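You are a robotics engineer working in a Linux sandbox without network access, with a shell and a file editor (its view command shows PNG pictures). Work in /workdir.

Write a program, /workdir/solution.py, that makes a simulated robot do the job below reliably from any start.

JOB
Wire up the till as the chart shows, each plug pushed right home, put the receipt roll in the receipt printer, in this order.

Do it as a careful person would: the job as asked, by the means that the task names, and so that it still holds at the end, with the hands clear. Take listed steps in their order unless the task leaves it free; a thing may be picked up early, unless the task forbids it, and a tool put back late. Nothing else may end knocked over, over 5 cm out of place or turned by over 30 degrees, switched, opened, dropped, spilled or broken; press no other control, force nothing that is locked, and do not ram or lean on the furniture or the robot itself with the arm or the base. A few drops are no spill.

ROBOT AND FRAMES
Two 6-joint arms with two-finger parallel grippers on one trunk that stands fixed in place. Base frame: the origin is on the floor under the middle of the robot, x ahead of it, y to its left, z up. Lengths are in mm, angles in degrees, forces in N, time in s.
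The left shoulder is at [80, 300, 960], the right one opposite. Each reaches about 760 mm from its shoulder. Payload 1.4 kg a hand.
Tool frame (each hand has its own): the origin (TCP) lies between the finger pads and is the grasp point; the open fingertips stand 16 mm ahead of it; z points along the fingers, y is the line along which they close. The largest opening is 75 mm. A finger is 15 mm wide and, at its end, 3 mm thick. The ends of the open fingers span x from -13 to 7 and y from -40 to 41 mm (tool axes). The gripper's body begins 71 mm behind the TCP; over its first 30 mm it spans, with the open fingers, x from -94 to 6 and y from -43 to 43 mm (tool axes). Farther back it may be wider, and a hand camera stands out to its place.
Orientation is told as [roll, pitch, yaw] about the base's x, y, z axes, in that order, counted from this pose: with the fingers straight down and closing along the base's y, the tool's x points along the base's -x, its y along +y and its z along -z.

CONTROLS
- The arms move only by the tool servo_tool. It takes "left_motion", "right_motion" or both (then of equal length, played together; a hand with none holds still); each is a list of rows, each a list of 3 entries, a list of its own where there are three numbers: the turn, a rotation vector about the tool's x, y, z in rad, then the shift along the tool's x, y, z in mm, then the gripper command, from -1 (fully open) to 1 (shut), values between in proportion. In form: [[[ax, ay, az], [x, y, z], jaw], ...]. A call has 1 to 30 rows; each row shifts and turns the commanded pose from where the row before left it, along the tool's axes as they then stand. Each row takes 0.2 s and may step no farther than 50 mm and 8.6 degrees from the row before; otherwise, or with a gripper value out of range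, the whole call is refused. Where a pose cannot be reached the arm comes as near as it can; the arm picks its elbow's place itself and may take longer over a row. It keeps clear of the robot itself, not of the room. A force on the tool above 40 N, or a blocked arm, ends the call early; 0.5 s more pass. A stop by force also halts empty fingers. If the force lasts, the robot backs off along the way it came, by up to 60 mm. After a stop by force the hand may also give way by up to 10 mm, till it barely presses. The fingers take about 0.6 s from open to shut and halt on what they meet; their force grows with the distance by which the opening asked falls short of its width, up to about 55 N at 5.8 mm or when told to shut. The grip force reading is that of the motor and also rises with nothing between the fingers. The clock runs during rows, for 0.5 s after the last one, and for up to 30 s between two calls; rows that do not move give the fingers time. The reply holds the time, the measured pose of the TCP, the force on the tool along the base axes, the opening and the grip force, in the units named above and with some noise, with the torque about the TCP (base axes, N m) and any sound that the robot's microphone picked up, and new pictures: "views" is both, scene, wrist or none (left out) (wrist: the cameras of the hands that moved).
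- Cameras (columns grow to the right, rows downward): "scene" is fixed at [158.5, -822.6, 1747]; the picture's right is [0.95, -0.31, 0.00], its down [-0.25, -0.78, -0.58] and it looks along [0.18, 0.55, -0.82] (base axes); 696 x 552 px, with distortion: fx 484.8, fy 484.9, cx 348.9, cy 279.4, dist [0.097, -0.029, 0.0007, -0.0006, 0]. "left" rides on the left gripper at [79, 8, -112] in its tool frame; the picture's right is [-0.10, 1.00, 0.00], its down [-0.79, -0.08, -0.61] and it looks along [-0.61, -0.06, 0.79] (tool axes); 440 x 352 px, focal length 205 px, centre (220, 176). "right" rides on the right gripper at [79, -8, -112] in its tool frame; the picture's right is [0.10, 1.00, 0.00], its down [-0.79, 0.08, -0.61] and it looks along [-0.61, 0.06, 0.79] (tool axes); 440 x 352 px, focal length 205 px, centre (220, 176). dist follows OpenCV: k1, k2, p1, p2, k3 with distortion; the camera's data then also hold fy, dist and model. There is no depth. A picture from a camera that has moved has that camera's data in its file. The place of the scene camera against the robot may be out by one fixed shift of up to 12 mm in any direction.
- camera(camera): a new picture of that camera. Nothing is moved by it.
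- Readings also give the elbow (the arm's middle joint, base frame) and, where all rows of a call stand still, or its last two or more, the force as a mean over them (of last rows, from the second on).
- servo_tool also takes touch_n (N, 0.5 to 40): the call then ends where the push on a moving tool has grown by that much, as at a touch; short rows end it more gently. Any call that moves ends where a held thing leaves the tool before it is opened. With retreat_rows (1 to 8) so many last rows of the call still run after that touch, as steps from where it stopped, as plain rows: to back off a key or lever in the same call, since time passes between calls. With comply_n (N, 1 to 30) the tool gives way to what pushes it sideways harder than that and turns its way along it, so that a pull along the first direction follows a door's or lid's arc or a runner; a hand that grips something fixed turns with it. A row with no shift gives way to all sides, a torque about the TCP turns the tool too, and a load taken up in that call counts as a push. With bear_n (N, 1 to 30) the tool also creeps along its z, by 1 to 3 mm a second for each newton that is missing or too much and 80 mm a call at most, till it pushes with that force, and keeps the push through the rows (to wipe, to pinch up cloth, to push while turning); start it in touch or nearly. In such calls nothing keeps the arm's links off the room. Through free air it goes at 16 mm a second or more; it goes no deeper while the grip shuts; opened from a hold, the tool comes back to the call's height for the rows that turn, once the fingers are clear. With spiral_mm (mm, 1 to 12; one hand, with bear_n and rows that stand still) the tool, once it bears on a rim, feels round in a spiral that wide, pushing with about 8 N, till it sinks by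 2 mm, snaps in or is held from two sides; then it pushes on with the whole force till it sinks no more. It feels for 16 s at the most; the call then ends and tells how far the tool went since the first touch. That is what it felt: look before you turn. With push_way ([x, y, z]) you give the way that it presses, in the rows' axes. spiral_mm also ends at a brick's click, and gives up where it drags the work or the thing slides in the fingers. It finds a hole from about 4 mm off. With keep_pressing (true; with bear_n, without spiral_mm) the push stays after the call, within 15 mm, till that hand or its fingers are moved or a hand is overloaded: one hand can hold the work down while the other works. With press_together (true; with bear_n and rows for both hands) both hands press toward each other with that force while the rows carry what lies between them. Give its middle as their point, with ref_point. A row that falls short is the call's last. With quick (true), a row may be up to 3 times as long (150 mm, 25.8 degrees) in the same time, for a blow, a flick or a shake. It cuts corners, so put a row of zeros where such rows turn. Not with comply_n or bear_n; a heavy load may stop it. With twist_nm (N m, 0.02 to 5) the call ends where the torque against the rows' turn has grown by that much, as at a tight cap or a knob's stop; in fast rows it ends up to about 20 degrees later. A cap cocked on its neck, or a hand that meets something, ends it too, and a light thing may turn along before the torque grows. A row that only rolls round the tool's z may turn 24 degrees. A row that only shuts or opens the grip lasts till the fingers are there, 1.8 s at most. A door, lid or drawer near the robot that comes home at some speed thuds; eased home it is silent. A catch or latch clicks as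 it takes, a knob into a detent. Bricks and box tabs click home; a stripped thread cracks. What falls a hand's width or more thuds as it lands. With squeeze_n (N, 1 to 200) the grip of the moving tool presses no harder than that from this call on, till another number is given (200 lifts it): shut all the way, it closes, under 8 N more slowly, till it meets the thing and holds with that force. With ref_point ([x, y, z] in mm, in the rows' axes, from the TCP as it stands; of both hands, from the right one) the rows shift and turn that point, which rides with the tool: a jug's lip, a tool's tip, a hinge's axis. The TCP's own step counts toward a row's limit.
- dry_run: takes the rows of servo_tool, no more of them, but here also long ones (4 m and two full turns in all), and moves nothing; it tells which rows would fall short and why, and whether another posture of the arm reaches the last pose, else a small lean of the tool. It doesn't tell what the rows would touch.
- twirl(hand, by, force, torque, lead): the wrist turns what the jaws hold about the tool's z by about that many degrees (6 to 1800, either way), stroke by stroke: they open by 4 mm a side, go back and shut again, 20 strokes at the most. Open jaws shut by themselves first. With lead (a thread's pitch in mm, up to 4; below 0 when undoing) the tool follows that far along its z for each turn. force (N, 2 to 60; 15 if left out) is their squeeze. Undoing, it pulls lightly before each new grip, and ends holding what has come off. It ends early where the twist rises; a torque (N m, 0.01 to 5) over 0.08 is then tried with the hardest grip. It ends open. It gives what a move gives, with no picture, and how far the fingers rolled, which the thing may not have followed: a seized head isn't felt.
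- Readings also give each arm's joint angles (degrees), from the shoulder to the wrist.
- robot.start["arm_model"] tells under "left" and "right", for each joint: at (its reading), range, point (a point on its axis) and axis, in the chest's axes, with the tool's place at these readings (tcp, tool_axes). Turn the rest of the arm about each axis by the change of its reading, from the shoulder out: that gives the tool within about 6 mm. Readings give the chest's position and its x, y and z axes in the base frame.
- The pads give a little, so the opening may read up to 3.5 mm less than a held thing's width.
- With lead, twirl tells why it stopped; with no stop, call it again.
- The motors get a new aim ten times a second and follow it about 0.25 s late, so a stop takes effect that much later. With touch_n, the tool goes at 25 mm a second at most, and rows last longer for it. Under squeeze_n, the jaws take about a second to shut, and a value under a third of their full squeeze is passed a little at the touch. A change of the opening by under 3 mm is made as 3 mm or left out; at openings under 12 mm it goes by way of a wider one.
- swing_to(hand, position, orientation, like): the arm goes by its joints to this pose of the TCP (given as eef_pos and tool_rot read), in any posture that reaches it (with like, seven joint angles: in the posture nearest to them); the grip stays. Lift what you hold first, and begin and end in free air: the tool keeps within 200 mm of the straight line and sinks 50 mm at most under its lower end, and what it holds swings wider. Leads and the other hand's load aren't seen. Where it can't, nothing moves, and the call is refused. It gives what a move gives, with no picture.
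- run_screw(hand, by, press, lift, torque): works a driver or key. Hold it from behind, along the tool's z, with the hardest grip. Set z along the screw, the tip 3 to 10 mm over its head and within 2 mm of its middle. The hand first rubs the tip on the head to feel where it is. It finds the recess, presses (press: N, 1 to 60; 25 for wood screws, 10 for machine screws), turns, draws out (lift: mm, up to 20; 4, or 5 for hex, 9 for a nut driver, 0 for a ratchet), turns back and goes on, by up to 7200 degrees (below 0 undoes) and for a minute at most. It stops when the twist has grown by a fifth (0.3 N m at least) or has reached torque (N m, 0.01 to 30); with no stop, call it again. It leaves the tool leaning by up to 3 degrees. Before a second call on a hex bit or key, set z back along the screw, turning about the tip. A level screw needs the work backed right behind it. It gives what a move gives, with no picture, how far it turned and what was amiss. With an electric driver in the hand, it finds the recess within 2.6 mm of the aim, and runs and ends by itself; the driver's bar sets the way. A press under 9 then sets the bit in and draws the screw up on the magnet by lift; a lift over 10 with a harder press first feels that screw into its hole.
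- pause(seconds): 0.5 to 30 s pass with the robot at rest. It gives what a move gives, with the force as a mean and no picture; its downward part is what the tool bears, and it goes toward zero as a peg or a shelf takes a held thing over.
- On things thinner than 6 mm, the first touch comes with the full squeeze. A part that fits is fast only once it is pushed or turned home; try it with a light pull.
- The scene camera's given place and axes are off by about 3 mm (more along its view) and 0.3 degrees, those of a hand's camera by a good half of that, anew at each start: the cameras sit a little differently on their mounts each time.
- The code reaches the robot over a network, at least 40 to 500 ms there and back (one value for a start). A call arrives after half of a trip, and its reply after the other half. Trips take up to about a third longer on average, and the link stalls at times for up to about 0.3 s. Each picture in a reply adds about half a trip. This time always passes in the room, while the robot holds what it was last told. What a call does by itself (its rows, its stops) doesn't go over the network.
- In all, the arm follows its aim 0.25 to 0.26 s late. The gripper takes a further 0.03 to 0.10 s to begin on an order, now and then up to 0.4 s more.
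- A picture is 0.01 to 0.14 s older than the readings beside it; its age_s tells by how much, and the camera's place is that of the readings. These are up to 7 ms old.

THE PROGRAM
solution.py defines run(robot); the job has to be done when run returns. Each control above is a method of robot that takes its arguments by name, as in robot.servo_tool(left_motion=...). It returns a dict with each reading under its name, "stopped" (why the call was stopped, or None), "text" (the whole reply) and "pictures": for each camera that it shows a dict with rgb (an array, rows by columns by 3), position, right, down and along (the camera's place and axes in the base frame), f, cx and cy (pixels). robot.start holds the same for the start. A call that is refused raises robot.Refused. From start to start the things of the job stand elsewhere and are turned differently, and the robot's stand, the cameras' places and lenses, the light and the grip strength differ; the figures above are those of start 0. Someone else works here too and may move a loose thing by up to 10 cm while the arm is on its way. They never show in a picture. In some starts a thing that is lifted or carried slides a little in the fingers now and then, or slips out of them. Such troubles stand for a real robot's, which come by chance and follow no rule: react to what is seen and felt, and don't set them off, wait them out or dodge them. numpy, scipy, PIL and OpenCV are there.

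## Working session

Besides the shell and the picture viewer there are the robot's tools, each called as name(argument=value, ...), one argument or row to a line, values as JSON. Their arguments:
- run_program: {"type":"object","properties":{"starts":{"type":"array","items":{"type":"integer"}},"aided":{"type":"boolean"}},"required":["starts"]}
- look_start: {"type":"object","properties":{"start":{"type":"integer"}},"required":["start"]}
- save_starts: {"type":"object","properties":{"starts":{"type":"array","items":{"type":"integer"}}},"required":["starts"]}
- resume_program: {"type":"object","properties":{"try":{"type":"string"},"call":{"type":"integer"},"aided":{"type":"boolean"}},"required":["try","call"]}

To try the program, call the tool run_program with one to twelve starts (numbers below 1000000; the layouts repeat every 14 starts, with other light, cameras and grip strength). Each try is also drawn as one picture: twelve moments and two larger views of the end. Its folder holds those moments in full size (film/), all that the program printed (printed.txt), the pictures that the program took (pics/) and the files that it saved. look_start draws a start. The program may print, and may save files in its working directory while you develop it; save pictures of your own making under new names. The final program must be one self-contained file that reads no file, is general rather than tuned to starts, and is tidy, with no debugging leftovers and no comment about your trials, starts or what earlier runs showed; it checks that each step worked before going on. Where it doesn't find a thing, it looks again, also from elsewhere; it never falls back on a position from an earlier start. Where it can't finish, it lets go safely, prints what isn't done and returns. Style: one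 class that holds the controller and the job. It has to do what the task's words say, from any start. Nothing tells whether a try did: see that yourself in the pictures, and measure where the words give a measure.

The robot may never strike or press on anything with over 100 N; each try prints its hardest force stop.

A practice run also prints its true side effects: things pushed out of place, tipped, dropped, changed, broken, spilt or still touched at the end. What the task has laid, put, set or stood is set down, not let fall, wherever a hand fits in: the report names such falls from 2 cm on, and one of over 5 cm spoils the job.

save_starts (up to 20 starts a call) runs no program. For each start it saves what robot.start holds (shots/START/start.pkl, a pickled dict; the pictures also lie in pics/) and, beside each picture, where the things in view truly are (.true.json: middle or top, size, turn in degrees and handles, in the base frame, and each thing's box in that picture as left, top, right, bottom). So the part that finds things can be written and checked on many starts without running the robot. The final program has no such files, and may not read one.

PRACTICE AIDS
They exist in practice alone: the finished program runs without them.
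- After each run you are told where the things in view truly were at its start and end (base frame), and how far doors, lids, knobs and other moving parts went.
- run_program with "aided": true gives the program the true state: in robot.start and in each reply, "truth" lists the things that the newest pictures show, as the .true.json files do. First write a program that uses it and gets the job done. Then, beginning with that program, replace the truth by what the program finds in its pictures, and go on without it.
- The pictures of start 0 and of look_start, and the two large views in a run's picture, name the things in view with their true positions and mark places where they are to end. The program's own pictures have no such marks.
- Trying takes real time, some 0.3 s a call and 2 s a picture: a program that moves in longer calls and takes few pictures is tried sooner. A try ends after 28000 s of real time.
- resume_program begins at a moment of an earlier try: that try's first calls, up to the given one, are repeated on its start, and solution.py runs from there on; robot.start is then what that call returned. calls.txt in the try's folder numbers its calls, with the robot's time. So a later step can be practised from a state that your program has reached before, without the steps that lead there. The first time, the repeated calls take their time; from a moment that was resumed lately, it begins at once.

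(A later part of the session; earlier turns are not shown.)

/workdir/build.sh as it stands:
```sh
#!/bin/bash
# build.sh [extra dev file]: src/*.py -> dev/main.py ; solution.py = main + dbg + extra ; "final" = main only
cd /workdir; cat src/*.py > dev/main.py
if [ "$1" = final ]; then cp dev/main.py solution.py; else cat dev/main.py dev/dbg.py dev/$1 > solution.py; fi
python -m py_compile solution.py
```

run_program(
  starts=[330,332,333,334,335,336,337,338,339,340,341,342],
)

```text
start 330: the program ran to its end; ended at 1035 s after 365 calls; force stops 0; side effects: none; picture: runs/068_start330/film.png
truly, at the start (base frame, mm): white lead middle [306.0, 188.0, 743.0]; white plug middle [312.0, 15.0, 746.0], turned -178.0 degrees; white plug middle [301.0, 362.0, 746.0], turned 2.0 degrees; yellow lead middle [376.0, 136.0, 743.0]; yellow plug middle [365.0, -39.0, 747.0], turned 176.0 degrees; yellow plug middle [388.0, 311.0, 747.0], turned -4.0 degrees; red lead middle [458.0, -291.0, 743.0]; red plug middle [450.0, -116.0, 747.0], turned 3.0 degrees; red plug middle [467.0, -466.0, 747.0], turned -177.0 degrees; green lead middle [309.0, -271.0, 743.0]; green plug middle [299.0, -97.0, 745.0], turned 3.0 degrees; green plug middle [319.0, -444.0, 745.0], turned -177.0 degrees; blue lead middle [372.0, -287.0, 743.0]; blue plug middle [360.0, -114.0, 745.0], turned 4.0 degrees; blue plug middle [383.0, -460.0, 745.0], turned -176.0 degrees; receipt roll middle [450.0, 325.0, 769.0], turned 0.0 degrees
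truly, at the end (base frame, mm): white lead middle [412.0, 118.0, 797.0]; white plug middle [479.0, 0.0, 843.0], turned -90.0 degrees; white plug middle [479.0, 235.0, 770.0], turned -89.0 degrees; yellow lead middle [400.0, 41.0, 788.0]; yellow plug middle [481.0, -50.0, 843.0], turned -90.0 degrees; yellow plug middle [481.0, 130.0, 780.0], turned -90.0 degrees; red lead middle [387.0, -122.0, 793.0]; red plug middle [481.0, -100.0, 843.0], turned -90.0 degrees; red plug middle [481.0, -160.0, 780.0], turned -90.0 degrees; green lead middle [397.0, -217.0, 788.0]; green plug middle [478.0, -150.0, 843.0], turned -90.0 degrees; green plug middle [478.0, -305.0, 780.0], turned -90.0 degrees; blue lead middle [414.0, -298.0, 786.0]; blue plug middle [478.0, -200.0, 842.0], turned -90.0 degrees; blue plug middle [479.0, -415.0, 780.0], turned -90.0 degrees; receipt roll middle [551.0, 129.0, 804.0], turned 180.0 degrees
The till is wired up and the roll is in the printer.

start 332: the program ran to its end; ended at 998 s after 348 calls; force stops 0; side effects: none; picture: runs/068_start332/film.png
truly, at the start (base frame, mm): white lead middle [354.0, 120.0, 743.0]; white plug middle [343.0, -53.0, 746.0], turned 177.0 degrees; white plug middle [364.0, 293.0, 746.0], turned -3.0 degrees; yellow lead middle [448.0, 162.0, 743.0]; yellow plug middle [486.0, -9.0, 747.0], turned -168.0 degrees; yellow plug middle [411.0, 333.0, 747.0], turned 12.0 degrees; red lead middle [515.0, -411.0, 743.0]; red plug middle [487.0, -238.0, 747.0], turned 9.0 degrees; red plug middle [544.0, -584.0, 747.0], turned -171.0 degrees; green lead middle [355.0, -384.0, 743.0]; green plug middle [369.0, -211.0, 745.0], turned -5.0 degrees; green plug middle [340.0, -557.0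, 745.0], turned 175.0 degrees; blue lead middle [448.0, -309.0, 743.0]; blue plug middle [486.0, -140.0, 745.0], turned -12.0 degrees; blue plug middle [411.0, -478.0, 745.0], turned 168.0 degrees; receipt roll middle [500.0, 275.0, 769.0], turned 0.0 degrees
truly, at the end (base frame, mm): white lead middle [462.0, 68.0, 797.0]; white plug middle [529.0, -50.0, 843.0], turned -90.0 degrees; white plug middle [529.0, 185.0, 770.0], turned -90.0 degrees; yellow lead middle [448.0, -6.0, 792.0]; yellow plug middle [531.0, -100.0, 843.0], turned -90.0 degrees; yellow plug middle [530.0, 80.0, 780.0], turned -90.0 degrees; red lead middle [438.0, -174.0, 793.0]; red plug middle [531.0, -210.0, 780.0], turned -90.0 degrees; red plug middle [531.0, -150.0, 843.0], turned -90.0 degrees; green lead middle [447.0, -268.0, 787.0]; green plug middle [528.0, -200.0, 843.0], turned -90.0 degrees; green plug middle [528.0, -355.0, 780.0], turned -90.0 degrees; blue lead middle [464.0, -348.0, 788.0]; blue plug middle [529.0, -250.0, 843.0], turned -90.0 degrees; blue plug middle [529.0, -465.0, 780.0], turned -90.0 degrees; receipt roll middle [602.0, 80.0, 804.0], turned 0.0 degrees
The till is wired up and the roll is in the printer.

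start 333: the program ran to its end; ended at 1146 s after 353 calls; force stops 0; side effects: none; picture: runs/068_start333/film.png
truly, at the start (base frame, mm): white lead middle [312.0, 176.0, 743.0]; white plug middle [326.0, 349.0, 746.0], turned -5.0 degrees; yellow lead middle [388.0, 175.0, 743.0]; yellow plug middle [407.0, 0.0, 747.0], turned -174.0 degrees; yellow plug middle [369.0, 349.0, 747.0], turned 6.0 degrees; red lead middle [438.0, -216.0, 743.0]; red plug middle [454.0, -41.0, 747.0], turned -5.0 degrees; red plug middle [422.0, -391.0, 747.0], turned 175.0 degrees; green lead middle [300.0, -246.0, 743.0]; green plug middle [307.0, -73.0, 745.0], turned -2.0 degrees; green plug middle [293.0, -420.0, 745.0], turned 178.0 degrees; blue lead middle [485.0, -363.0, 743.0]; blue plug middle [451.0, -194.0, 745.0], turned 11.0 degrees; blue plug middle [516.0, -535.0, 745.0], turned -169.0 degrees; receipt roll middle [450.0, 375.0, 769.0], turned 0.0 degrees; wiring chart middle [809.0, 327.0, 873.0], turned -95.0 degrees
truly, at the end (base frame, mm): white lead middle [413.0, 168.0, 796.0]; white plug middle [479.0, 50.0, 843.0], turned -90.0 degrees; white plug middle [479.0, 285.0, 770.0], turned -90.0 degrees; yellow lead middle [397.0, 94.0, 793.0]; yellow plug middle [481.0, 0.0, 843.0], turned -90.0 degrees; yellow plug middle [480.0, 180.0, 780.0], turned -90.0 degrees; red lead middle [388.0, -72.0, 791.0]; red plug middle [481.0, -50.0, 843.0], turned -90.0 degrees; red plug middle [481.0, -110.0, 780.0], turned -90.0 degrees; green lead middle [398.0, -166.0, 786.0]; green plug middle [479.0, -100.0, 843.0], turned -90.0 degrees; green plug middle [478.0, -255.0, 780.0], turned -90.0 degrees; blue lead middle [409.0,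 -255.0, 801.0]; blue plug middle [478.0, -150.0, 843.0], turned -90.0 degrees; blue plug middle [479.0, -365.0, 780.0], turned -90.0 degrees; receipt roll middle [552.0, 180.0, 804.0], turned 0.0 degrees
The till is wired up and the roll is in the printer.

start 334: the program ran to its end; ended at 1067 s after 400 calls; force stops 0; side effects: none; picture: runs/068_start334/film.png
truly, at the start (base frame, mm): white lead middle [329.0, 200.0, 743.0]; white plug middle [340.0, 26.0, 746.0], turned -176.0 degrees; white plug middle [318.0, 373.0, 746.0], turned 4.0 degrees; yellow lead middle [440.0, 90.0, 743.0]; yellow plug middle [465.0, -84.0, 747.0], turned -172.0 degrees; yellow plug middle [416.0, 264.0, 747.0], turned 8.0 degrees; red lead middle [378.0, -210.0, 744.0]; red plug middle [402.0, -35.0, 747.0], turned -6.0 degrees; red plug middle [356.0, -385.0, 747.0], turned 176.0 degrees; green lead middle [432.0, -371.0, 744.0]; green plug middle [467.0, -200.0, 745.0], turned -2.0 degrees; green plug middle [375.0, -535.0, 745.0], turned 164.0 degrees; blue lead middle [406.0, -269.0, 743.0]; blue plug middle [365.0, -108.0, 745.0], turned 2.0 degrees; blue plug middle [448.0, -428.0, 745.0], turned -178.0 degrees; receipt roll middle [450.0, 375.0, 769.0], turned 0.0 degrees
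truly, at the end (base frame, mm): white lead middle [413.0, 168.0, 796.0]; white plug middle [479.0, 50.0, 843.0], turned -90.0 degrees; white plug middle [479.0, 285.0, 770.0], turned -90.0 degrees; yellow lead middle [397.0, 93.0, 792.0]; yellow plug middle [480.0, 0.0, 843.0], turned -90.0 degrees; yellow plug middle [481.0, 180.0, 780.0], turned -90.0 degrees; red lead middle [388.0, -70.0, 792.0]; red plug middle [481.0, -50.0, 843.0], turned -90.0 degrees; red plug middle [481.0, -110.0, 780.0], turned -90.0 degrees; green lead middle [397.0, -167.0, 788.0]; green plug middle [478.0, -100.0, 843.0], turned -90.0 degrees; green plug middle [479.0, -255.0, 780.0], turned -90.0 degrees; blue lead middle [408.0, -251.0, 791.0]; blue plug middle [478.0, -150.0, 843.0], turned -90.0 degrees; blue plug middle [478.0, -365.0, 780.0], turned -90.0 degrees; receipt roll middle [552.0, 182.0, 804.0], turned 1.0 degrees
The till is wired up and the roll is in the printer.

start 335: the program ran to its end; ended at 1094 s after 397 calls; force stops 0; side effects: none; picture: runs/068_start335/film.png
truly, at the start (base frame, mm): white lead middle [317.0, 158.0, 743.0]; white plug middle [302.0, -15.0, 746.0], turned 175.0 degrees; white plug middle [332.0, 331.0, 746.0], turned -5.0 degrees; yellow lead middle [469.0, -22.0, 743.0]; yellow plug middle [468.0, -197.0, 747.0], turned 180.0 degrees; yellow plug middle [470.0, 154.0, 747.0], turned 0.0 degrees; red lead middle [463.0, -409.0, 743.0]; red plug middle [432.0, -237.0, 747.0], turned 10.0 degrees; red plug middle [494.0, -582.0, 747.0], turned -170.0 degrees; green lead middle [329.0, -297.0, 743.0]; green plug middle [313.0, -124.0, 745.0], turned 5.0 degrees; green plug middle [344.0, -469.0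, 745.0], turned -175.0 degrees; blue lead middle [368.0, -380.0, 743.0]; blue plug middle [368.0, -207.0, 745.0], turned 0.0 degrees; blue plug middle [368.0, -553.0, 745.0], turned 180.0 degrees; receipt roll middle [450.0, 275.0, 769.0], turned 0.0 degrees
truly, at the end (base frame, mm): white lead middle [413.0, 68.0, 796.0]; white plug middle [479.0, -50.0, 843.0], turned -90.0 degrees; white plug middle [479.0, 185.0, 770.0], turned -90.0 degrees; yellow lead middle [398.0, -5.0, 793.0]; yellow plug middle [481.0, 80.0, 780.0], turned -90.0 degrees; red lead middle [389.0, -171.0, 792.0]; red plug middle [480.0, -210.0, 780.0], turned -89.0 degrees; green lead middle [398.0, -267.0, 787.0]; green plug middle [479.0, -200.0, 843.0], turned -90.0 degrees; green plug middle [479.0, -355.0, 780.0], turned -90.0 degrees; blue lead middle [413.0, -348.0, 789.0]; blue plug middle [479.0, -250.0, 843.0], turned -90.0 degrees; blue plug middle [479.0, -465.0, 780.0], turned -90.0 degrees; receipt roll middle [550.0, 81.0, 804.0], turned 0.0 degrees; receipt printer top [550.0, 80.0, 780.0], turned -90.0 degrees
The till is wired up and the roll is in the printer.

start 336: the program ran to its end; ended at 1174 s after 371 calls; force stops 0; side effects: none; picture: runs/068_start336/film.png
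truly, at the start (base frame, mm): white lead middle [470.0, 142.0, 744.0]; white plug middle [459.0, -31.0, 746.0], turned 177.0 degrees; white plug middle [472.0, 316.0, 747.0], turned 1.0 degrees; yellow lead middle [490.0, 69.0, 745.0]; yellow plug middle [512.0, -102.0, 747.0], turned -178.0 degrees; yellow plug middle [442.0, 237.0, 748.0], turned 21.0 degrees; red lead middle [463.0, -346.0, 743.0]; red plug middle [449.0, -171.0, 747.0], turned 4.0 degrees; red plug middle [476.0, -521.0, 747.0], turned -176.0 degrees; green lead middle [369.0, -476.0, 743.0]; green plug middle [369.0, -302.0, 745.0], turned 0.0 degrees; green plug middle [369.0, -649.0, 745.0], turned 180.0 degrees; blue lead middle [521.0, -382.0, 743.0]; blue plug middle [521.0, -208.0, 745.0], turned 0.0 degrees; blue plug middle [521.0, -555.0, 745.0], turned 180.0 degrees; receipt roll middle [500.0, 225.0, 769.0], turned 0.0 degrees
truly, at the end (base frame, mm): white lead middle [463.0, 18.0, 796.0]; white plug middle [529.0, -100.0, 843.0], turned -90.0 degrees; white plug middle [529.0, 135.0, 770.0], turned -90.0 degrees; yellow lead middle [447.0, -54.0, 795.0]; yellow plug middle [530.0, 30.0, 780.0], turned -90.0 degrees; yellow plug middle [531.0, -150.0, 843.0], turned -90.0 degrees; red lead middle [437.0, -224.0, 792.0]; red plug middle [531.0, -200.0, 843.0], turned -90.0 degrees; red plug middle [531.0, -260.0, 780.0], turned -90.0 degrees; green lead middle [450.0, -314.0, 785.0]; green plug middle [528.0, -250.0, 843.0], turned -90.0 degrees; green plug middle [529.0, -405.0, 780.0], turned -90.0 degrees; blue lead middle [463.0, -398.0, 788.0]; blue plug middle [529.0, -300.0, 843.0], turned -90.0 degrees; blue plug middle [529.0, -515.0, 780.0], turned -90.0 degrees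; receipt roll middle [604.0, 31.0, 804.0], turned 0.0 degrees
The till is wired up and the roll is in the printer.

start 337: the program ran to its end; ended at 919 s after 332 calls; force stops 0; side effects: none; picture: runs/068_start337/film.png
truly, at the start (base frame, mm): white lead middle [345.0, 136.0, 743.0]; white plug middle [312.0, -35.0, 746.0], turned 169.0 degrees; white plug middle [377.0, 306.0, 746.0], turned -11.0 degrees; yellow lead middle [419.0, 135.0, 744.0]; yellow plug middle [408.0, -43.0, 747.0], turned 173.0 degrees; yellow plug middle [450.0, 305.0, 747.0], turned -7.0 degrees; red lead middle [416.0, -395.0, 743.0]; red plug middle [417.0, -226.0, 747.0], turned -11.0 degrees; red plug middle [426.0, -567.0, 747.0], turned 177.0 degrees; green lead middle [305.0, -370.0, 743.0]; green plug middle [303.0, -197.0, 745.0], turned 1.0 degrees; green plug middle [307.0, -544.0, 745.0], turned -179.0 degrees; blue lead middle [450.0, -496.0, 745.0]; blue plug middle [438.0, -330.0, 746.0], turned -8.0 degrees; blue plug middle [454.0, -661.0, 745.0], turned 167.0 degrees; receipt roll middle [450.0, 225.0, 769.0], turned 0.0 degrees
truly, at the end (base frame, mm): white lead middle [412.0, 18.0, 797.0]; white plug middle [479.0, -100.0, 843.0], turned -90.0 degrees; yellow lead middle [397.0, -54.0, 796.0]; yellow plug middle [481.0, 30.0, 780.0], turned -90.0 degrees; yellow plug middle [481.0, -150.0, 843.0], turned -90.0 degrees; red lead middle [387.0, -222.0, 790.0]; red plug middle [481.0, -200.0, 843.0], turned -90.0 degrees; red plug middle [480.0, -260.0, 780.0], turned -90.0 degrees; green lead middle [399.0, -315.0, 785.0]; green plug middle [478.0, -250.0, 843.0], turned -90.0 degrees; green plug middle [479.0, -405.0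, 780.0], turned -90.0 degrees; blue lead middle [413.0, -398.0, 788.0]; blue plug middle [479.0, -300.0, 843.0], turned -90.0 degrees; blue plug middle [478.0, -515.0, 780.0], turned -90.0 degrees; receipt roll middle [550.0, 29.0, 804.0], turned 0.0 degrees; receipt printer top [550.0, 30.0, 780.0], turned -90.0 degrees
The till is wired up and the roll is in the printer.

start 338: the program ran to its end; ended at 1087 s after 370 calls; force stops 0; side effects: none; picture: runs/068_start338/film.png
truly, at the start (base frame, mm): white lead middle [327.0, 206.0, 743.0]; white plug middle [347.0, 33.0, 746.0], turned -173.0 degrees; white plug middle [307.0, 378.0, 746.0], turned 7.0 degrees; yellow lead middle [419.0, 111.0, 743.0]; yellow plug middle [445.0, -62.0, 747.0], turned -171.0 degrees; yellow plug middle [393.0, 285.0, 747.0], turned 8.0 degrees; red lead middle [469.0, -342.0, 743.0]; red plug middle [459.0, -167.0, 747.0], turned 3.0 degrees; red plug middle [479.0, -517.0, 747.0], turned -177.0 degrees; green lead middle [313.0, -277.0, 743.0]; green plug middle [310.0, -103.0, 745.0], turned 1.0 degrees; green plug middle [316.0, -450.0, 745.0], turned -179.0 degrees; blue lead middle [415.0, -340.0, 743.0]; blue plug middle [393.0, -168.0, 745.0], turned 7.0 degrees; blue plug middle [437.0, -512.0, 745.0], turned -173.0 degrees; receipt roll middle [450.0, 325.0, 769.0], turned 0.0 degrees
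truly, at the end (base frame, mm): white lead middle [412.0, 118.0, 796.0]; white plug middle [479.0, 0.0, 842.0], turned -90.0 degrees; white plug middle [479.0, 235.0, 770.0], turned -90.0 degrees; yellow lead middle [397.0, 45.0, 792.0]; yellow plug middle [480.0, -50.0, 842.0], turned -90.0 degrees; yellow plug middle [481.0, 130.0, 780.0], turned -90.0 degrees; red lead middle [388.0, -122.0, 793.0]; red plug middle [481.0, -160.0, 780.0], turned -90.0 degrees; red plug middle [481.0, -100.0, 843.0], turned -90.0 degrees; green lead middle [396.0, -219.0, 788.0]; green plug middle [479.0, -150.0, 843.0], turned -90.0 degrees; green plug middle [478.0, -305.0, 780.0], turned -90.0 degrees; blue lead middle [413.0, -299.0, 788.0]; blue plug middle [478.0, -200.0, 843.0], turned -90.0 degrees; blue plug middle [479.0, -415.0, 780.0], turned -90.0 degrees; receipt roll middle [552.0, 128.0, 804.0], turned 0.0 degrees
The till is wired up and the roll is in the printer.

start 339: the program ran to its end; ended at 1387 s after 522 calls; force stops 0; side effects: none; picture: runs/068_start339/film.png
truly, at the start (base frame, mm): white lead middle [395.0, 59.0, 743.0]; white plug middle [404.0, -112.0, 746.0], turned 177.0 degrees; white plug middle [395.0, 229.0, 747.0], turned -9.0 degrees; yellow lead middle [382.0, 196.0, 743.0]; yellow plug middle [390.0, 20.0, 748.0], turned -179.0 degrees; yellow plug middle [357.0, 371.0, 747.0], turned 10.0 degrees; red lead middle [443.0, -370.0, 743.0]; red plug middle [447.0, -195.0, 747.0], turned -1.0 degrees; red plug middle [439.0, -546.0, 747.0], turned 179.0 degrees; green lead middle [310.0, -366.0, 743.0]; green plug middle [325.0, -194.0, 745.0], turned -5.0 degrees; green plug middle [294.0, -539.0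, 745.0], turned 175.0 degrees; blue lead middle [350.0, -282.0, 743.0]; blue plug middle [320.0, -110.0, 745.0], turned 5.0 degrees; blue plug middle [350.0, -455.0, 745.0], turned -175.0 degrees; receipt roll middle [450.0, 325.0, 769.0], turned 0.0 degrees
truly, at the end (base frame, mm): white lead middle [409.0, 117.0, 813.0]; white plug middle [479.0, 235.0, 770.0], turned 91.0 degrees; white plug middle [479.0, 0.0, 843.0], turned 89.0 degrees; yellow lead middle [412.0, 58.0, 831.0]; yellow plug middle [480.0, 130.0, 780.0], turned -90.0 degrees; red lead middle [387.0, -138.0, 791.0]; red plug middle [480.0, -160.0, 780.0], turned -90.0 degrees; green lead middle [398.0, -216.0, 787.0]; green plug middle [479.0, -305.0, 780.0], turned -90.0 degrees; blue lead middle [407.0, -302.0, 792.0]; blue plug middle [478.0, -200.0, 843.0], turned -90.0 degrees; blue plug middle [479.0, -415.0, 780.0], turned -90.0 degrees; receipt roll middle [553.0, 129.0, 804.0], turned 0.0 degrees; receipt printer top [550.0, 130.0, 780.0], turned -90.0 degrees
The till is wired up and the roll is in the printer.

start 340: the program ran to its end; ended at 1106 s after 406 calls; force stops 0; side effects: none; picture: runs/068_start340/film.png
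truly, at the start (base frame, mm): white lead middle [378.0, 143.0, 743.0]; white plug middle [376.0, -31.0, 746.0], turned 179.0 degrees; white plug middle [380.0, 317.0, 746.0], turned -1.0 degrees; yellow lead middle [530.0, 190.0, 743.0]; yellow plug middle [511.0, 13.0, 747.0], turned 178.0 degrees; yellow plug middle [523.0, 363.0, 747.0], turned -2.0 degrees; red lead middle [495.0, -411.0, 743.0]; red plug middle [512.0, -237.0, 747.0], turned -6.0 degrees; red plug middle [478.0, -586.0, 747.0], turned 174.0 degrees; green lead middle [358.0, -284.0, 743.0]; green plug middle [352.0, -110.0, 745.0], turned 2.0 degrees; green plug middle [364.0, -457.0, 745.0], turned -178.0 degrees; blue lead middle [435.0, -314.0, 743.0]; blue plug middle [440.0, -140.0, 745.0], turned -2.0 degrees; blue plug middle [430.0, -487.0, 745.0], turned 178.0 degrees; receipt roll middle [500.0, 275.0, 769.0], turned 0.0 degrees
truly, at the end (base frame, mm): white lead middle [462.0, 69.0, 797.0]; white plug middle [529.0, -50.0, 843.0], turned -91.0 degrees; white plug middle [529.0, 185.0, 770.0], turned -90.0 degrees; yellow lead middle [445.0, -23.0, 798.0]; yellow plug middle [531.0, -100.0, 843.0], turned -90.0 degrees; yellow plug middle [531.0, 80.0, 780.0], turned -90.0 degrees; red lead middle [436.0, -178.0, 792.0]; red plug middle [531.0, -150.0, 843.0], turned -90.0 degrees; red plug middle [531.0, -210.0, 780.0], turned -90.0 degrees; green lead middle [448.0, -265.0, 787.0]; green plug middle [528.0, -200.0, 843.0], turned -90.0 degrees; green plug middle [528.0, -355.0, 780.0], turned -90.0 degrees; blue lead middle [464.0, -347.0, 789.0]; blue plug middle [529.0, -250.0, 843.0], turned -90.0 degrees; blue plug middle [529.0, -465.0, 780.0], turned -90.0 degrees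; receipt roll middle [602.0, 82.0, 804.0], turned 0.0 degrees
The till is wired up and the roll is in the printer.

start 341: the program ran to its end; ended at 1133 s after 411 calls; force stops 0; side effects: none; picture: runs/068_start341/film.png
truly, at the start (base frame, mm): white lead middle [315.0, 7.0, 743.0]; white plug middle [318.0, -167.0, 746.0], turned -179.0 degrees; white plug middle [311.0, 181.0, 746.0], turned 1.0 degrees; yellow lead middle [408.0, 86.0, 743.0]; yellow plug middle [438.0, -87.0, 747.0], turned -170.0 degrees; yellow plug middle [379.0, 259.0, 747.0], turned 10.0 degrees; red lead middle [429.0, -407.0, 744.0]; red plug middle [400.0, -234.0, 747.0], turned 9.0 degrees; red plug middle [454.0, -580.0, 747.0], turned -174.0 degrees; green lead middle [309.0, -409.0, 743.0]; green plug middle [296.0, -236.0, 745.0], turned 4.0 degrees; green plug middle [322.0, -582.0, 745.0], turned -176.0 degrees; blue lead middle [433.0, -424.0, 743.0]; blue plug middle [464.0, -253.0, 745.0], turned -10.0 degrees; blue plug middle [401.0, -594.0, 745.0], turned 169.0 degrees; receipt roll middle [450.0, 225.0, 769.0], turned 0.0 degrees
truly, at the end (base frame, mm): white lead middle [413.0, 18.0, 796.0]; white plug middle [479.0, -100.0, 843.0], turned -90.0 degrees; white plug middle [479.0, 135.0, 770.0], turned -90.0 degrees; yellow lead middle [398.0, -54.0, 795.0]; yellow plug middle [480.0, 30.0, 780.0], turned -90.0 degrees; yellow plug middle [481.0, -150.0, 843.0], turned -90.0 degrees; red lead middle [387.0, -220.0, 792.0]; red plug middle [481.0, -200.0, 843.0], turned -90.0 degrees; red plug middle [481.0, -260.0, 780.0], turned -90.0 degrees; green lead middle [397.0, -318.0, 787.0]; green plug middle [478.0, -250.0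, 843.0], turned -90.0 degrees; green plug middle [479.0, -405.0, 780.0], turned -90.0 degrees; blue lead middle [414.0, -398.0, 788.0]; blue plug middle [478.0, -300.0, 843.0], turned -90.0 degrees; blue plug middle [479.0, -515.0, 780.0], turned -90.0 degrees; receipt roll middle [552.0, 33.0, 804.0], turned 0.0 degrees
The till is wired up and the roll is in the printer.

start 342: the program ran to its end; ended at 955 s after 360 calls; force stops 0; side effects: none; picture: runs/068_start342/film.png
truly, at the start (base frame, mm): white lead middle [414.0, 64.0, 743.0]; white plug middle [434.0, -109.0, 746.0], turned -173.0 degrees; white plug middle [394.0, 236.0, 746.0], turned 7.0 degrees; yellow lead middle [457.0, -13.0, 743.0]; yellow plug middle [456.0, -188.0, 747.0], turned 180.0 degrees; yellow plug middle [459.0, 163.0, 747.0], turned -1.0 degrees; red lead middle [425.0, -375.0, 743.0]; red plug middle [406.0, -202.0, 747.0], turned 5.0 degrees; red plug middle [444.0, -548.0, 747.0], turned -175.0 degrees; green lead middle [350.0, -300.0, 743.0]; green plug middle [353.0, -127.0, 745.0], turned -1.0 degrees; green plug middle [347.0, -474.0, 745.0], turned 179.0 degrees; blue lead middle [416.0, -447.0, 744.0]; blue plug middle [447.0, -276.0, 746.0], turned -12.0 degrees; blue plug middle [403.0, -620.0, 745.0], turned 180.0 degrees; receipt roll middle [450.0, 275.0, 769.0], turned 0.0 degrees
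truly, at the end (base frame, mm): white lead middle [412.0, 70.0, 797.0]; white plug middle [479.0, -49.0, 843.0], turned -92.0 degrees; white plug middle [479.0, 185.0, 770.0], turned -90.0 degrees; yellow lead middle [396.0, -6.0, 794.0]; yellow plug middle [481.0, -100.0, 843.0], turned -90.0 degrees; yellow plug middle [479.0, 79.0, 780.0], turned -88.0 degrees; red lead middle [387.0, -176.0, 793.0]; red plug middle [481.0, -210.0, 780.0], turned -90.0 degrees; red plug middle [481.0, -150.0, 843.0], turned -90.0 degrees; green lead middle [399.0, -263.0, 786.0]; green plug middle [479.0, -200.0, 843.0], turned -90.0 degrees; green plug middle [479.0, -355.0, 780.0], turned -90.0 degrees; blue lead middle [413.0, -348.0, 789.0]; blue plug middle [479.0, -250.0, 843.0], turned -90.0 degrees; blue plug middle [479.0, -465.0, 780.0], turned -90.0 degrees; receipt roll middle [551.0, 80.0, 804.0], turned 0.0 degrees
The till is wired up and the roll is in the printer.
```

```bash
cd /workdir; cp -r src src_v12; for s in 330 332 333 334 335 336 337 338 339 340 341 342; do echo "== $s"; grep -E "SETBACK|firm_up|reseat|pop|thud|END" runs/068_start$s/dbg.txt | cut -c1-130 | head -12; grep " out " runs/068_start$s/dbg.txt | awk '$(NF-1)>0.6' | head -5; done
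```

```text
== 330
 365 END 1035.20 real 606 cpu 59 {}
 341   out till SCANNER 0.61 1.00
 345   out scanner 0.75 0.83
== 332
 348 END 998.00 real 566 cpu 52 {}
  99 !! ["left hand out of reach, approached as far as the arm can: row 1 (row 1: the arm can't take that pose from this posture; short by 0.0 mm and 3.0 degrees)"]
 325   out scanner 1.46 0.86
== 333
 353 END 1145.60 real 627 cpu 55 {}
 322   out cash drawer 0.99 0.97
 332   out scanner 0.71 0.95
== 334
  62 SETBACK till PRINTER : a yellow plug lies on another face than it seemed to [2.3, 12.9]
  69 SETBACK till PRINTER : a yellow plug is not where it was [2.3, 3.8]
  72 SETBACK till PRINTER : a yellow plug lies tipped [28.1, 3.8]
 341 !! firm_up till SCANNER 2.47
 400 END 1067.00 real 621 cpu 60 {'till PRINTER': 3}
 124 !! ["left hand out of reach, approached as far as the arm can: row 1 (row 1: the arm can't take that pose from this posture; short by 0.0 mm and 4.0 degrees)"]
 149 !! ["left hand out of reach, approached as far as the arm can: row 1 (row 1: the arm can't take that pose from this posture; short by 0.0 mm and 3.0 degrees)"]
 318   out power supply 0.67 1.00
 333   out till SCANNER 2.72 0.95
 335   out till SCANNER 2.47 1.00
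== 335
  79 SETBACK till PRINTER : a yellow plug lies on another face than it seemed to [29.1, 13.1]
  94 !! ['heard: pop']
 397 END 1093.60 real 676 cpu 78 {'till PRINTER': 2, 'yellow': 1}
 137 !! ["right hand out of reach, approached as far as the arm can: row 1 (row 1: the arm can't take that pose from this posture; short by 0.0 mm and 3.0 degrees)"]
 360   out till POWER 0.69 0.67
== 336
 371 END 1173.70 real 646 cpu 62 {}
 118 !! ["left hand out of reach, approached as far as the arm can: row 1 (row 1: the arm can't take that pose from this posture; short by 0.0 mm and 3.0 degrees)"]
 348   out scanner 1.22 0.95
== 337
 332 END 919.00 real 564 cpu 52 {}
 176 !! ["right hand out of reach, approached as far as the arm can: row 1 (row 1: the arm can't take that pose from this posture; short by 0.0 mm and 3.0 degrees)"]
 205 !! ["right hand out of reach, approached as far as the arm can: row 1 (row 1: the arm can't take that pose from this posture; short by 0.0 mm and 3.0 degrees)"]
 230 !! ["right hand out of reach, approached as far as the arm can: row 1 (row 1: the arm can't take that pose from this posture; short by 0.0 mm and 3.0 degrees)"]
 289   out power supply 2.43 1.00
== 338
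 280 !! ['heard: pop']
 370 END 1087.00 real 645 cpu 58 {'till SCANNER': 1, 'blue': 1}
 334   out till PRINTER 0.73 1.00
 347   out scanner 0.89 0.88
== 339
  79 SETBACK power supply : a white plug has moved [35.1, 28.9]
  88 SETBACK power supply : the arm was stopped (stopped in row 15 (left hand): the arm was blocked; the commanded pose is now the
  89 !! ['heard: pop, thud']
 105 !! reseat
 130 !! reseat
 156 !! ['heard: pop']
 173 !! reseat
 184 SETBACK till PRINTER : a yellow plug is not where it was [49.9, 3.9]
 217 !! reseat
 295 SETBACK cash drawer : a red plug lies tipped [28.9, 2.1]
 338 SETBACK till DRAWER : a red plug lies on another face than it seemed to [28.9, 13.0]
 342 SETBACK till DRAWER : a red plug has moved [28.9, 36.1]
  95   out receipt printer 6.25 1.00
  97   out receipt printer 6.63 1.00
  99   out receipt printer 6.04 0.98
 101   out till PRINTER inf 0.12
 103   out till PRINTER inf 0.10
== 340
  65 SETBACK till PRINTER : a yellow plug lies on another face than it seemed to [29.0, 13.0]
  80 !! ['heard: pop']
 406 END 1105.70 real 685 cpu 70 {'till PRINTER': 2, 'yellow': 1}
 381   out scanner 1.21 0.85
== 341
 114 !! reseat
 132 SETBACK power supply : the fingers missed a white plug [0.0, 26.2]
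 134 !! reseat
 144 SETBACK power supply : a white plug is not where it was [1.9, 26.2]
 411 END 1132.90 real 638 cpu 65 {'power supply': 3}
 118   out power supply 4.78 0.63
 120   out power supply 3.83 0.90
 122   out power supply 3.95 0.89
 136   out power supply inf 0.12
 138   out power supply inf 0.24
== 342
  95 SETBACK power supply : a white plug is not where it was [2.9, 2.2]
 360 END 955.30 real 583 cpu 64 {'power supply': 1}
 322   out till POWER 0.96 0.87
 338   out scanner 1.17 0.95
```

View /workdir/runs/068_start339/film.png

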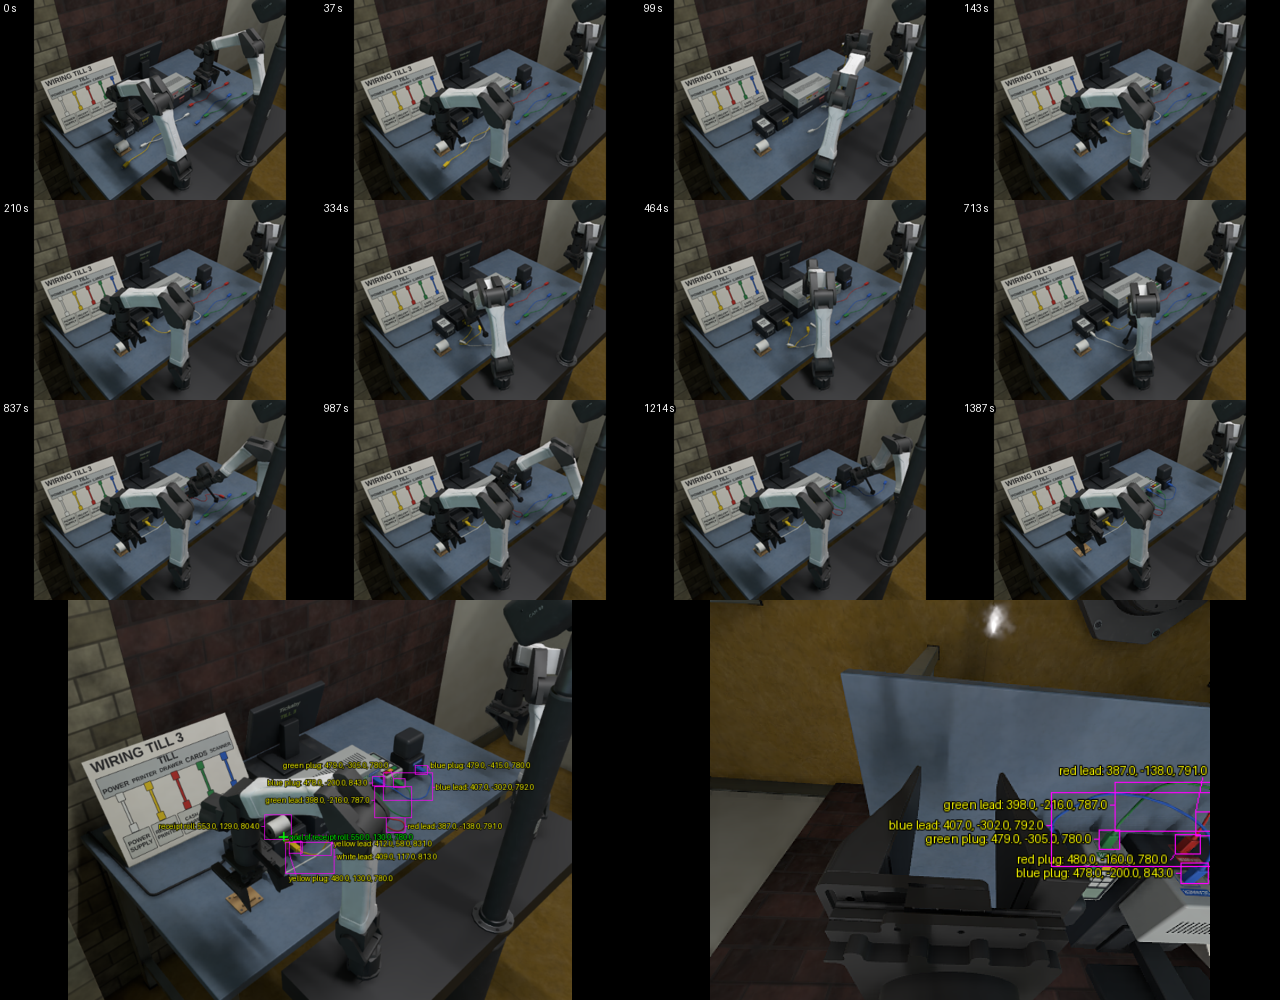

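```bash
cd /workdir && sed -n '/HOME till PRINTER/,/reseat/p' runs/068_start339/dbg.txt | grep -v press | cut -c1-260 | head -24; echo ...; tail -45 runs/068_start339/dbg.txt | grep -E " out |BAY|END" | cut -c1-160
```

```text
  74 HOME till PRINTER
  77   look l marks 2 [-111.9 230.2 168.5 -0.5 -0.5 -1.1] corr [1.2 -1.5 2.0]
  77   table g(-169 -194 5 / 85)0.9? b(-174 -109 6 / 95)0.9? r(-46 -198 6 / 89)0.9? g(-203 -541 7 / -95)0.8? b(-146 -456 6 / -84)0.8? r(-56 -547 7 / -91)0.8? w(-133 15 7 / 72)P-60.6 w(-123 68 5 / 73)0.5 roll (-47 323 35 / 0)
  77 WORK power supply : l white (-123 68 5 / 73) (t27 l0 k-12 r22 s-10 u0)
  79   look l marks 1 [-138.1 36.4 85.0 0.3 -26.8 61.0] corr [0.5 -0.0 -0.2]
  79 SETBACK power supply : a white plug has moved [35.1, 28.9]
  79 WORK power supply : l white (-123 55 6 / 69) (t27 l0 k-12 r22 s-10 u0)
  81   look l marks 1 [-140.1 27.2 82.9 0.6 -27.1 57.5] corr [0.6 0.7 -0.0]
  84   look l marks 0 [-129.0 42.0 38.6 -0.2 -27.0 57.1] corr [-0.1 0.1 -0.1]
  87   picked w 12.00 prior [13.9 0.0 -5.4 0.0 -19.9 0.0]
  87 LAY (-162 -1 6 / -70) [421, 0, -40, 0]
  88 !! ['stopped in row 15 (left hand): the arm was blocked; the commanded pose is now the measured one']
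  88 SETBACK power supply : the arm was stopped (stopped in row 15 (left hand): the arm was blocked; the commanded pose is now the measured one) [12.2, 28.9]
  89 !! ['heard: pop, thud']
  95   look l marks 6 [-79.8 130.6 127.7 0.8 -24.8 -1.2] corr [0.2 1.0 0.8]
  95   out receipt printer 6.25 1.00
  97   look l marks 3 [-71.2 103.7 127.5 0.7 -25.4 23.6] corr [0.2 0.1 0.3]
  97   out receipt printer 6.63 1.00
  99   look l marks 1 [-73.1 151.8 128.8 0.4 -24.5 -26.6] corr [-0.7 -0.9 -0.5]
  99   out receipt printer 6.04 0.98
 101   look l marks 8 [-83.8 -52.8 191.6 0.5 -25.6 -2.0] corr [-0.9 0.2 -1.4]
 101   out till PRINTER inf 0.12
 103   look l marks 4 [-77.2 -27.3 180.0 1.0 -23.6 -26.7] corr [-1.8 -0.9 -2.6]
 103   out till PRINTER inf 0.10
...
 482   out power supply 0.70 0.84
 484   out receipt printer 0.15 1.00
 486   out till POWER 0.41 0.74
 488   out till PRINTER 0.34 1.00
 491   out till DRAWER 0.24 1.00
 493   out till CARDS 0.23 1.00
 495   out cash drawer 0.47 1.00
 497   out till SCANNER 0.21 1.00
 499   out card reader 0.09 1.00
 501   out scanner 0.19 1.00
 521 BAY ok 0.69
 522 END 1387.20 real 813 cpu 87 {'receipt printer': 1, 'till PRINTER': 2, 'power supply': 2, 'cash drawer': 1, 'till DRAWER': 3}
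```

```bash
cd /workdir && ./build.sh final && awk 'length>120' solution.py | head -3; python dev/unused.py; tail -5 solution.py; md5sum solution.py; cp solution.py final_v12.py
```

```text
['__init__']
attrs never read set()
ns never read set()
        print(f"Not done: {'; '.join(undone)}." if undone else "The till is wired up and the roll is in the printer.")


def run(robot):
    TillJob(robot).run()
b5ad984776784bf3d033217405c098d5  solution.py
```

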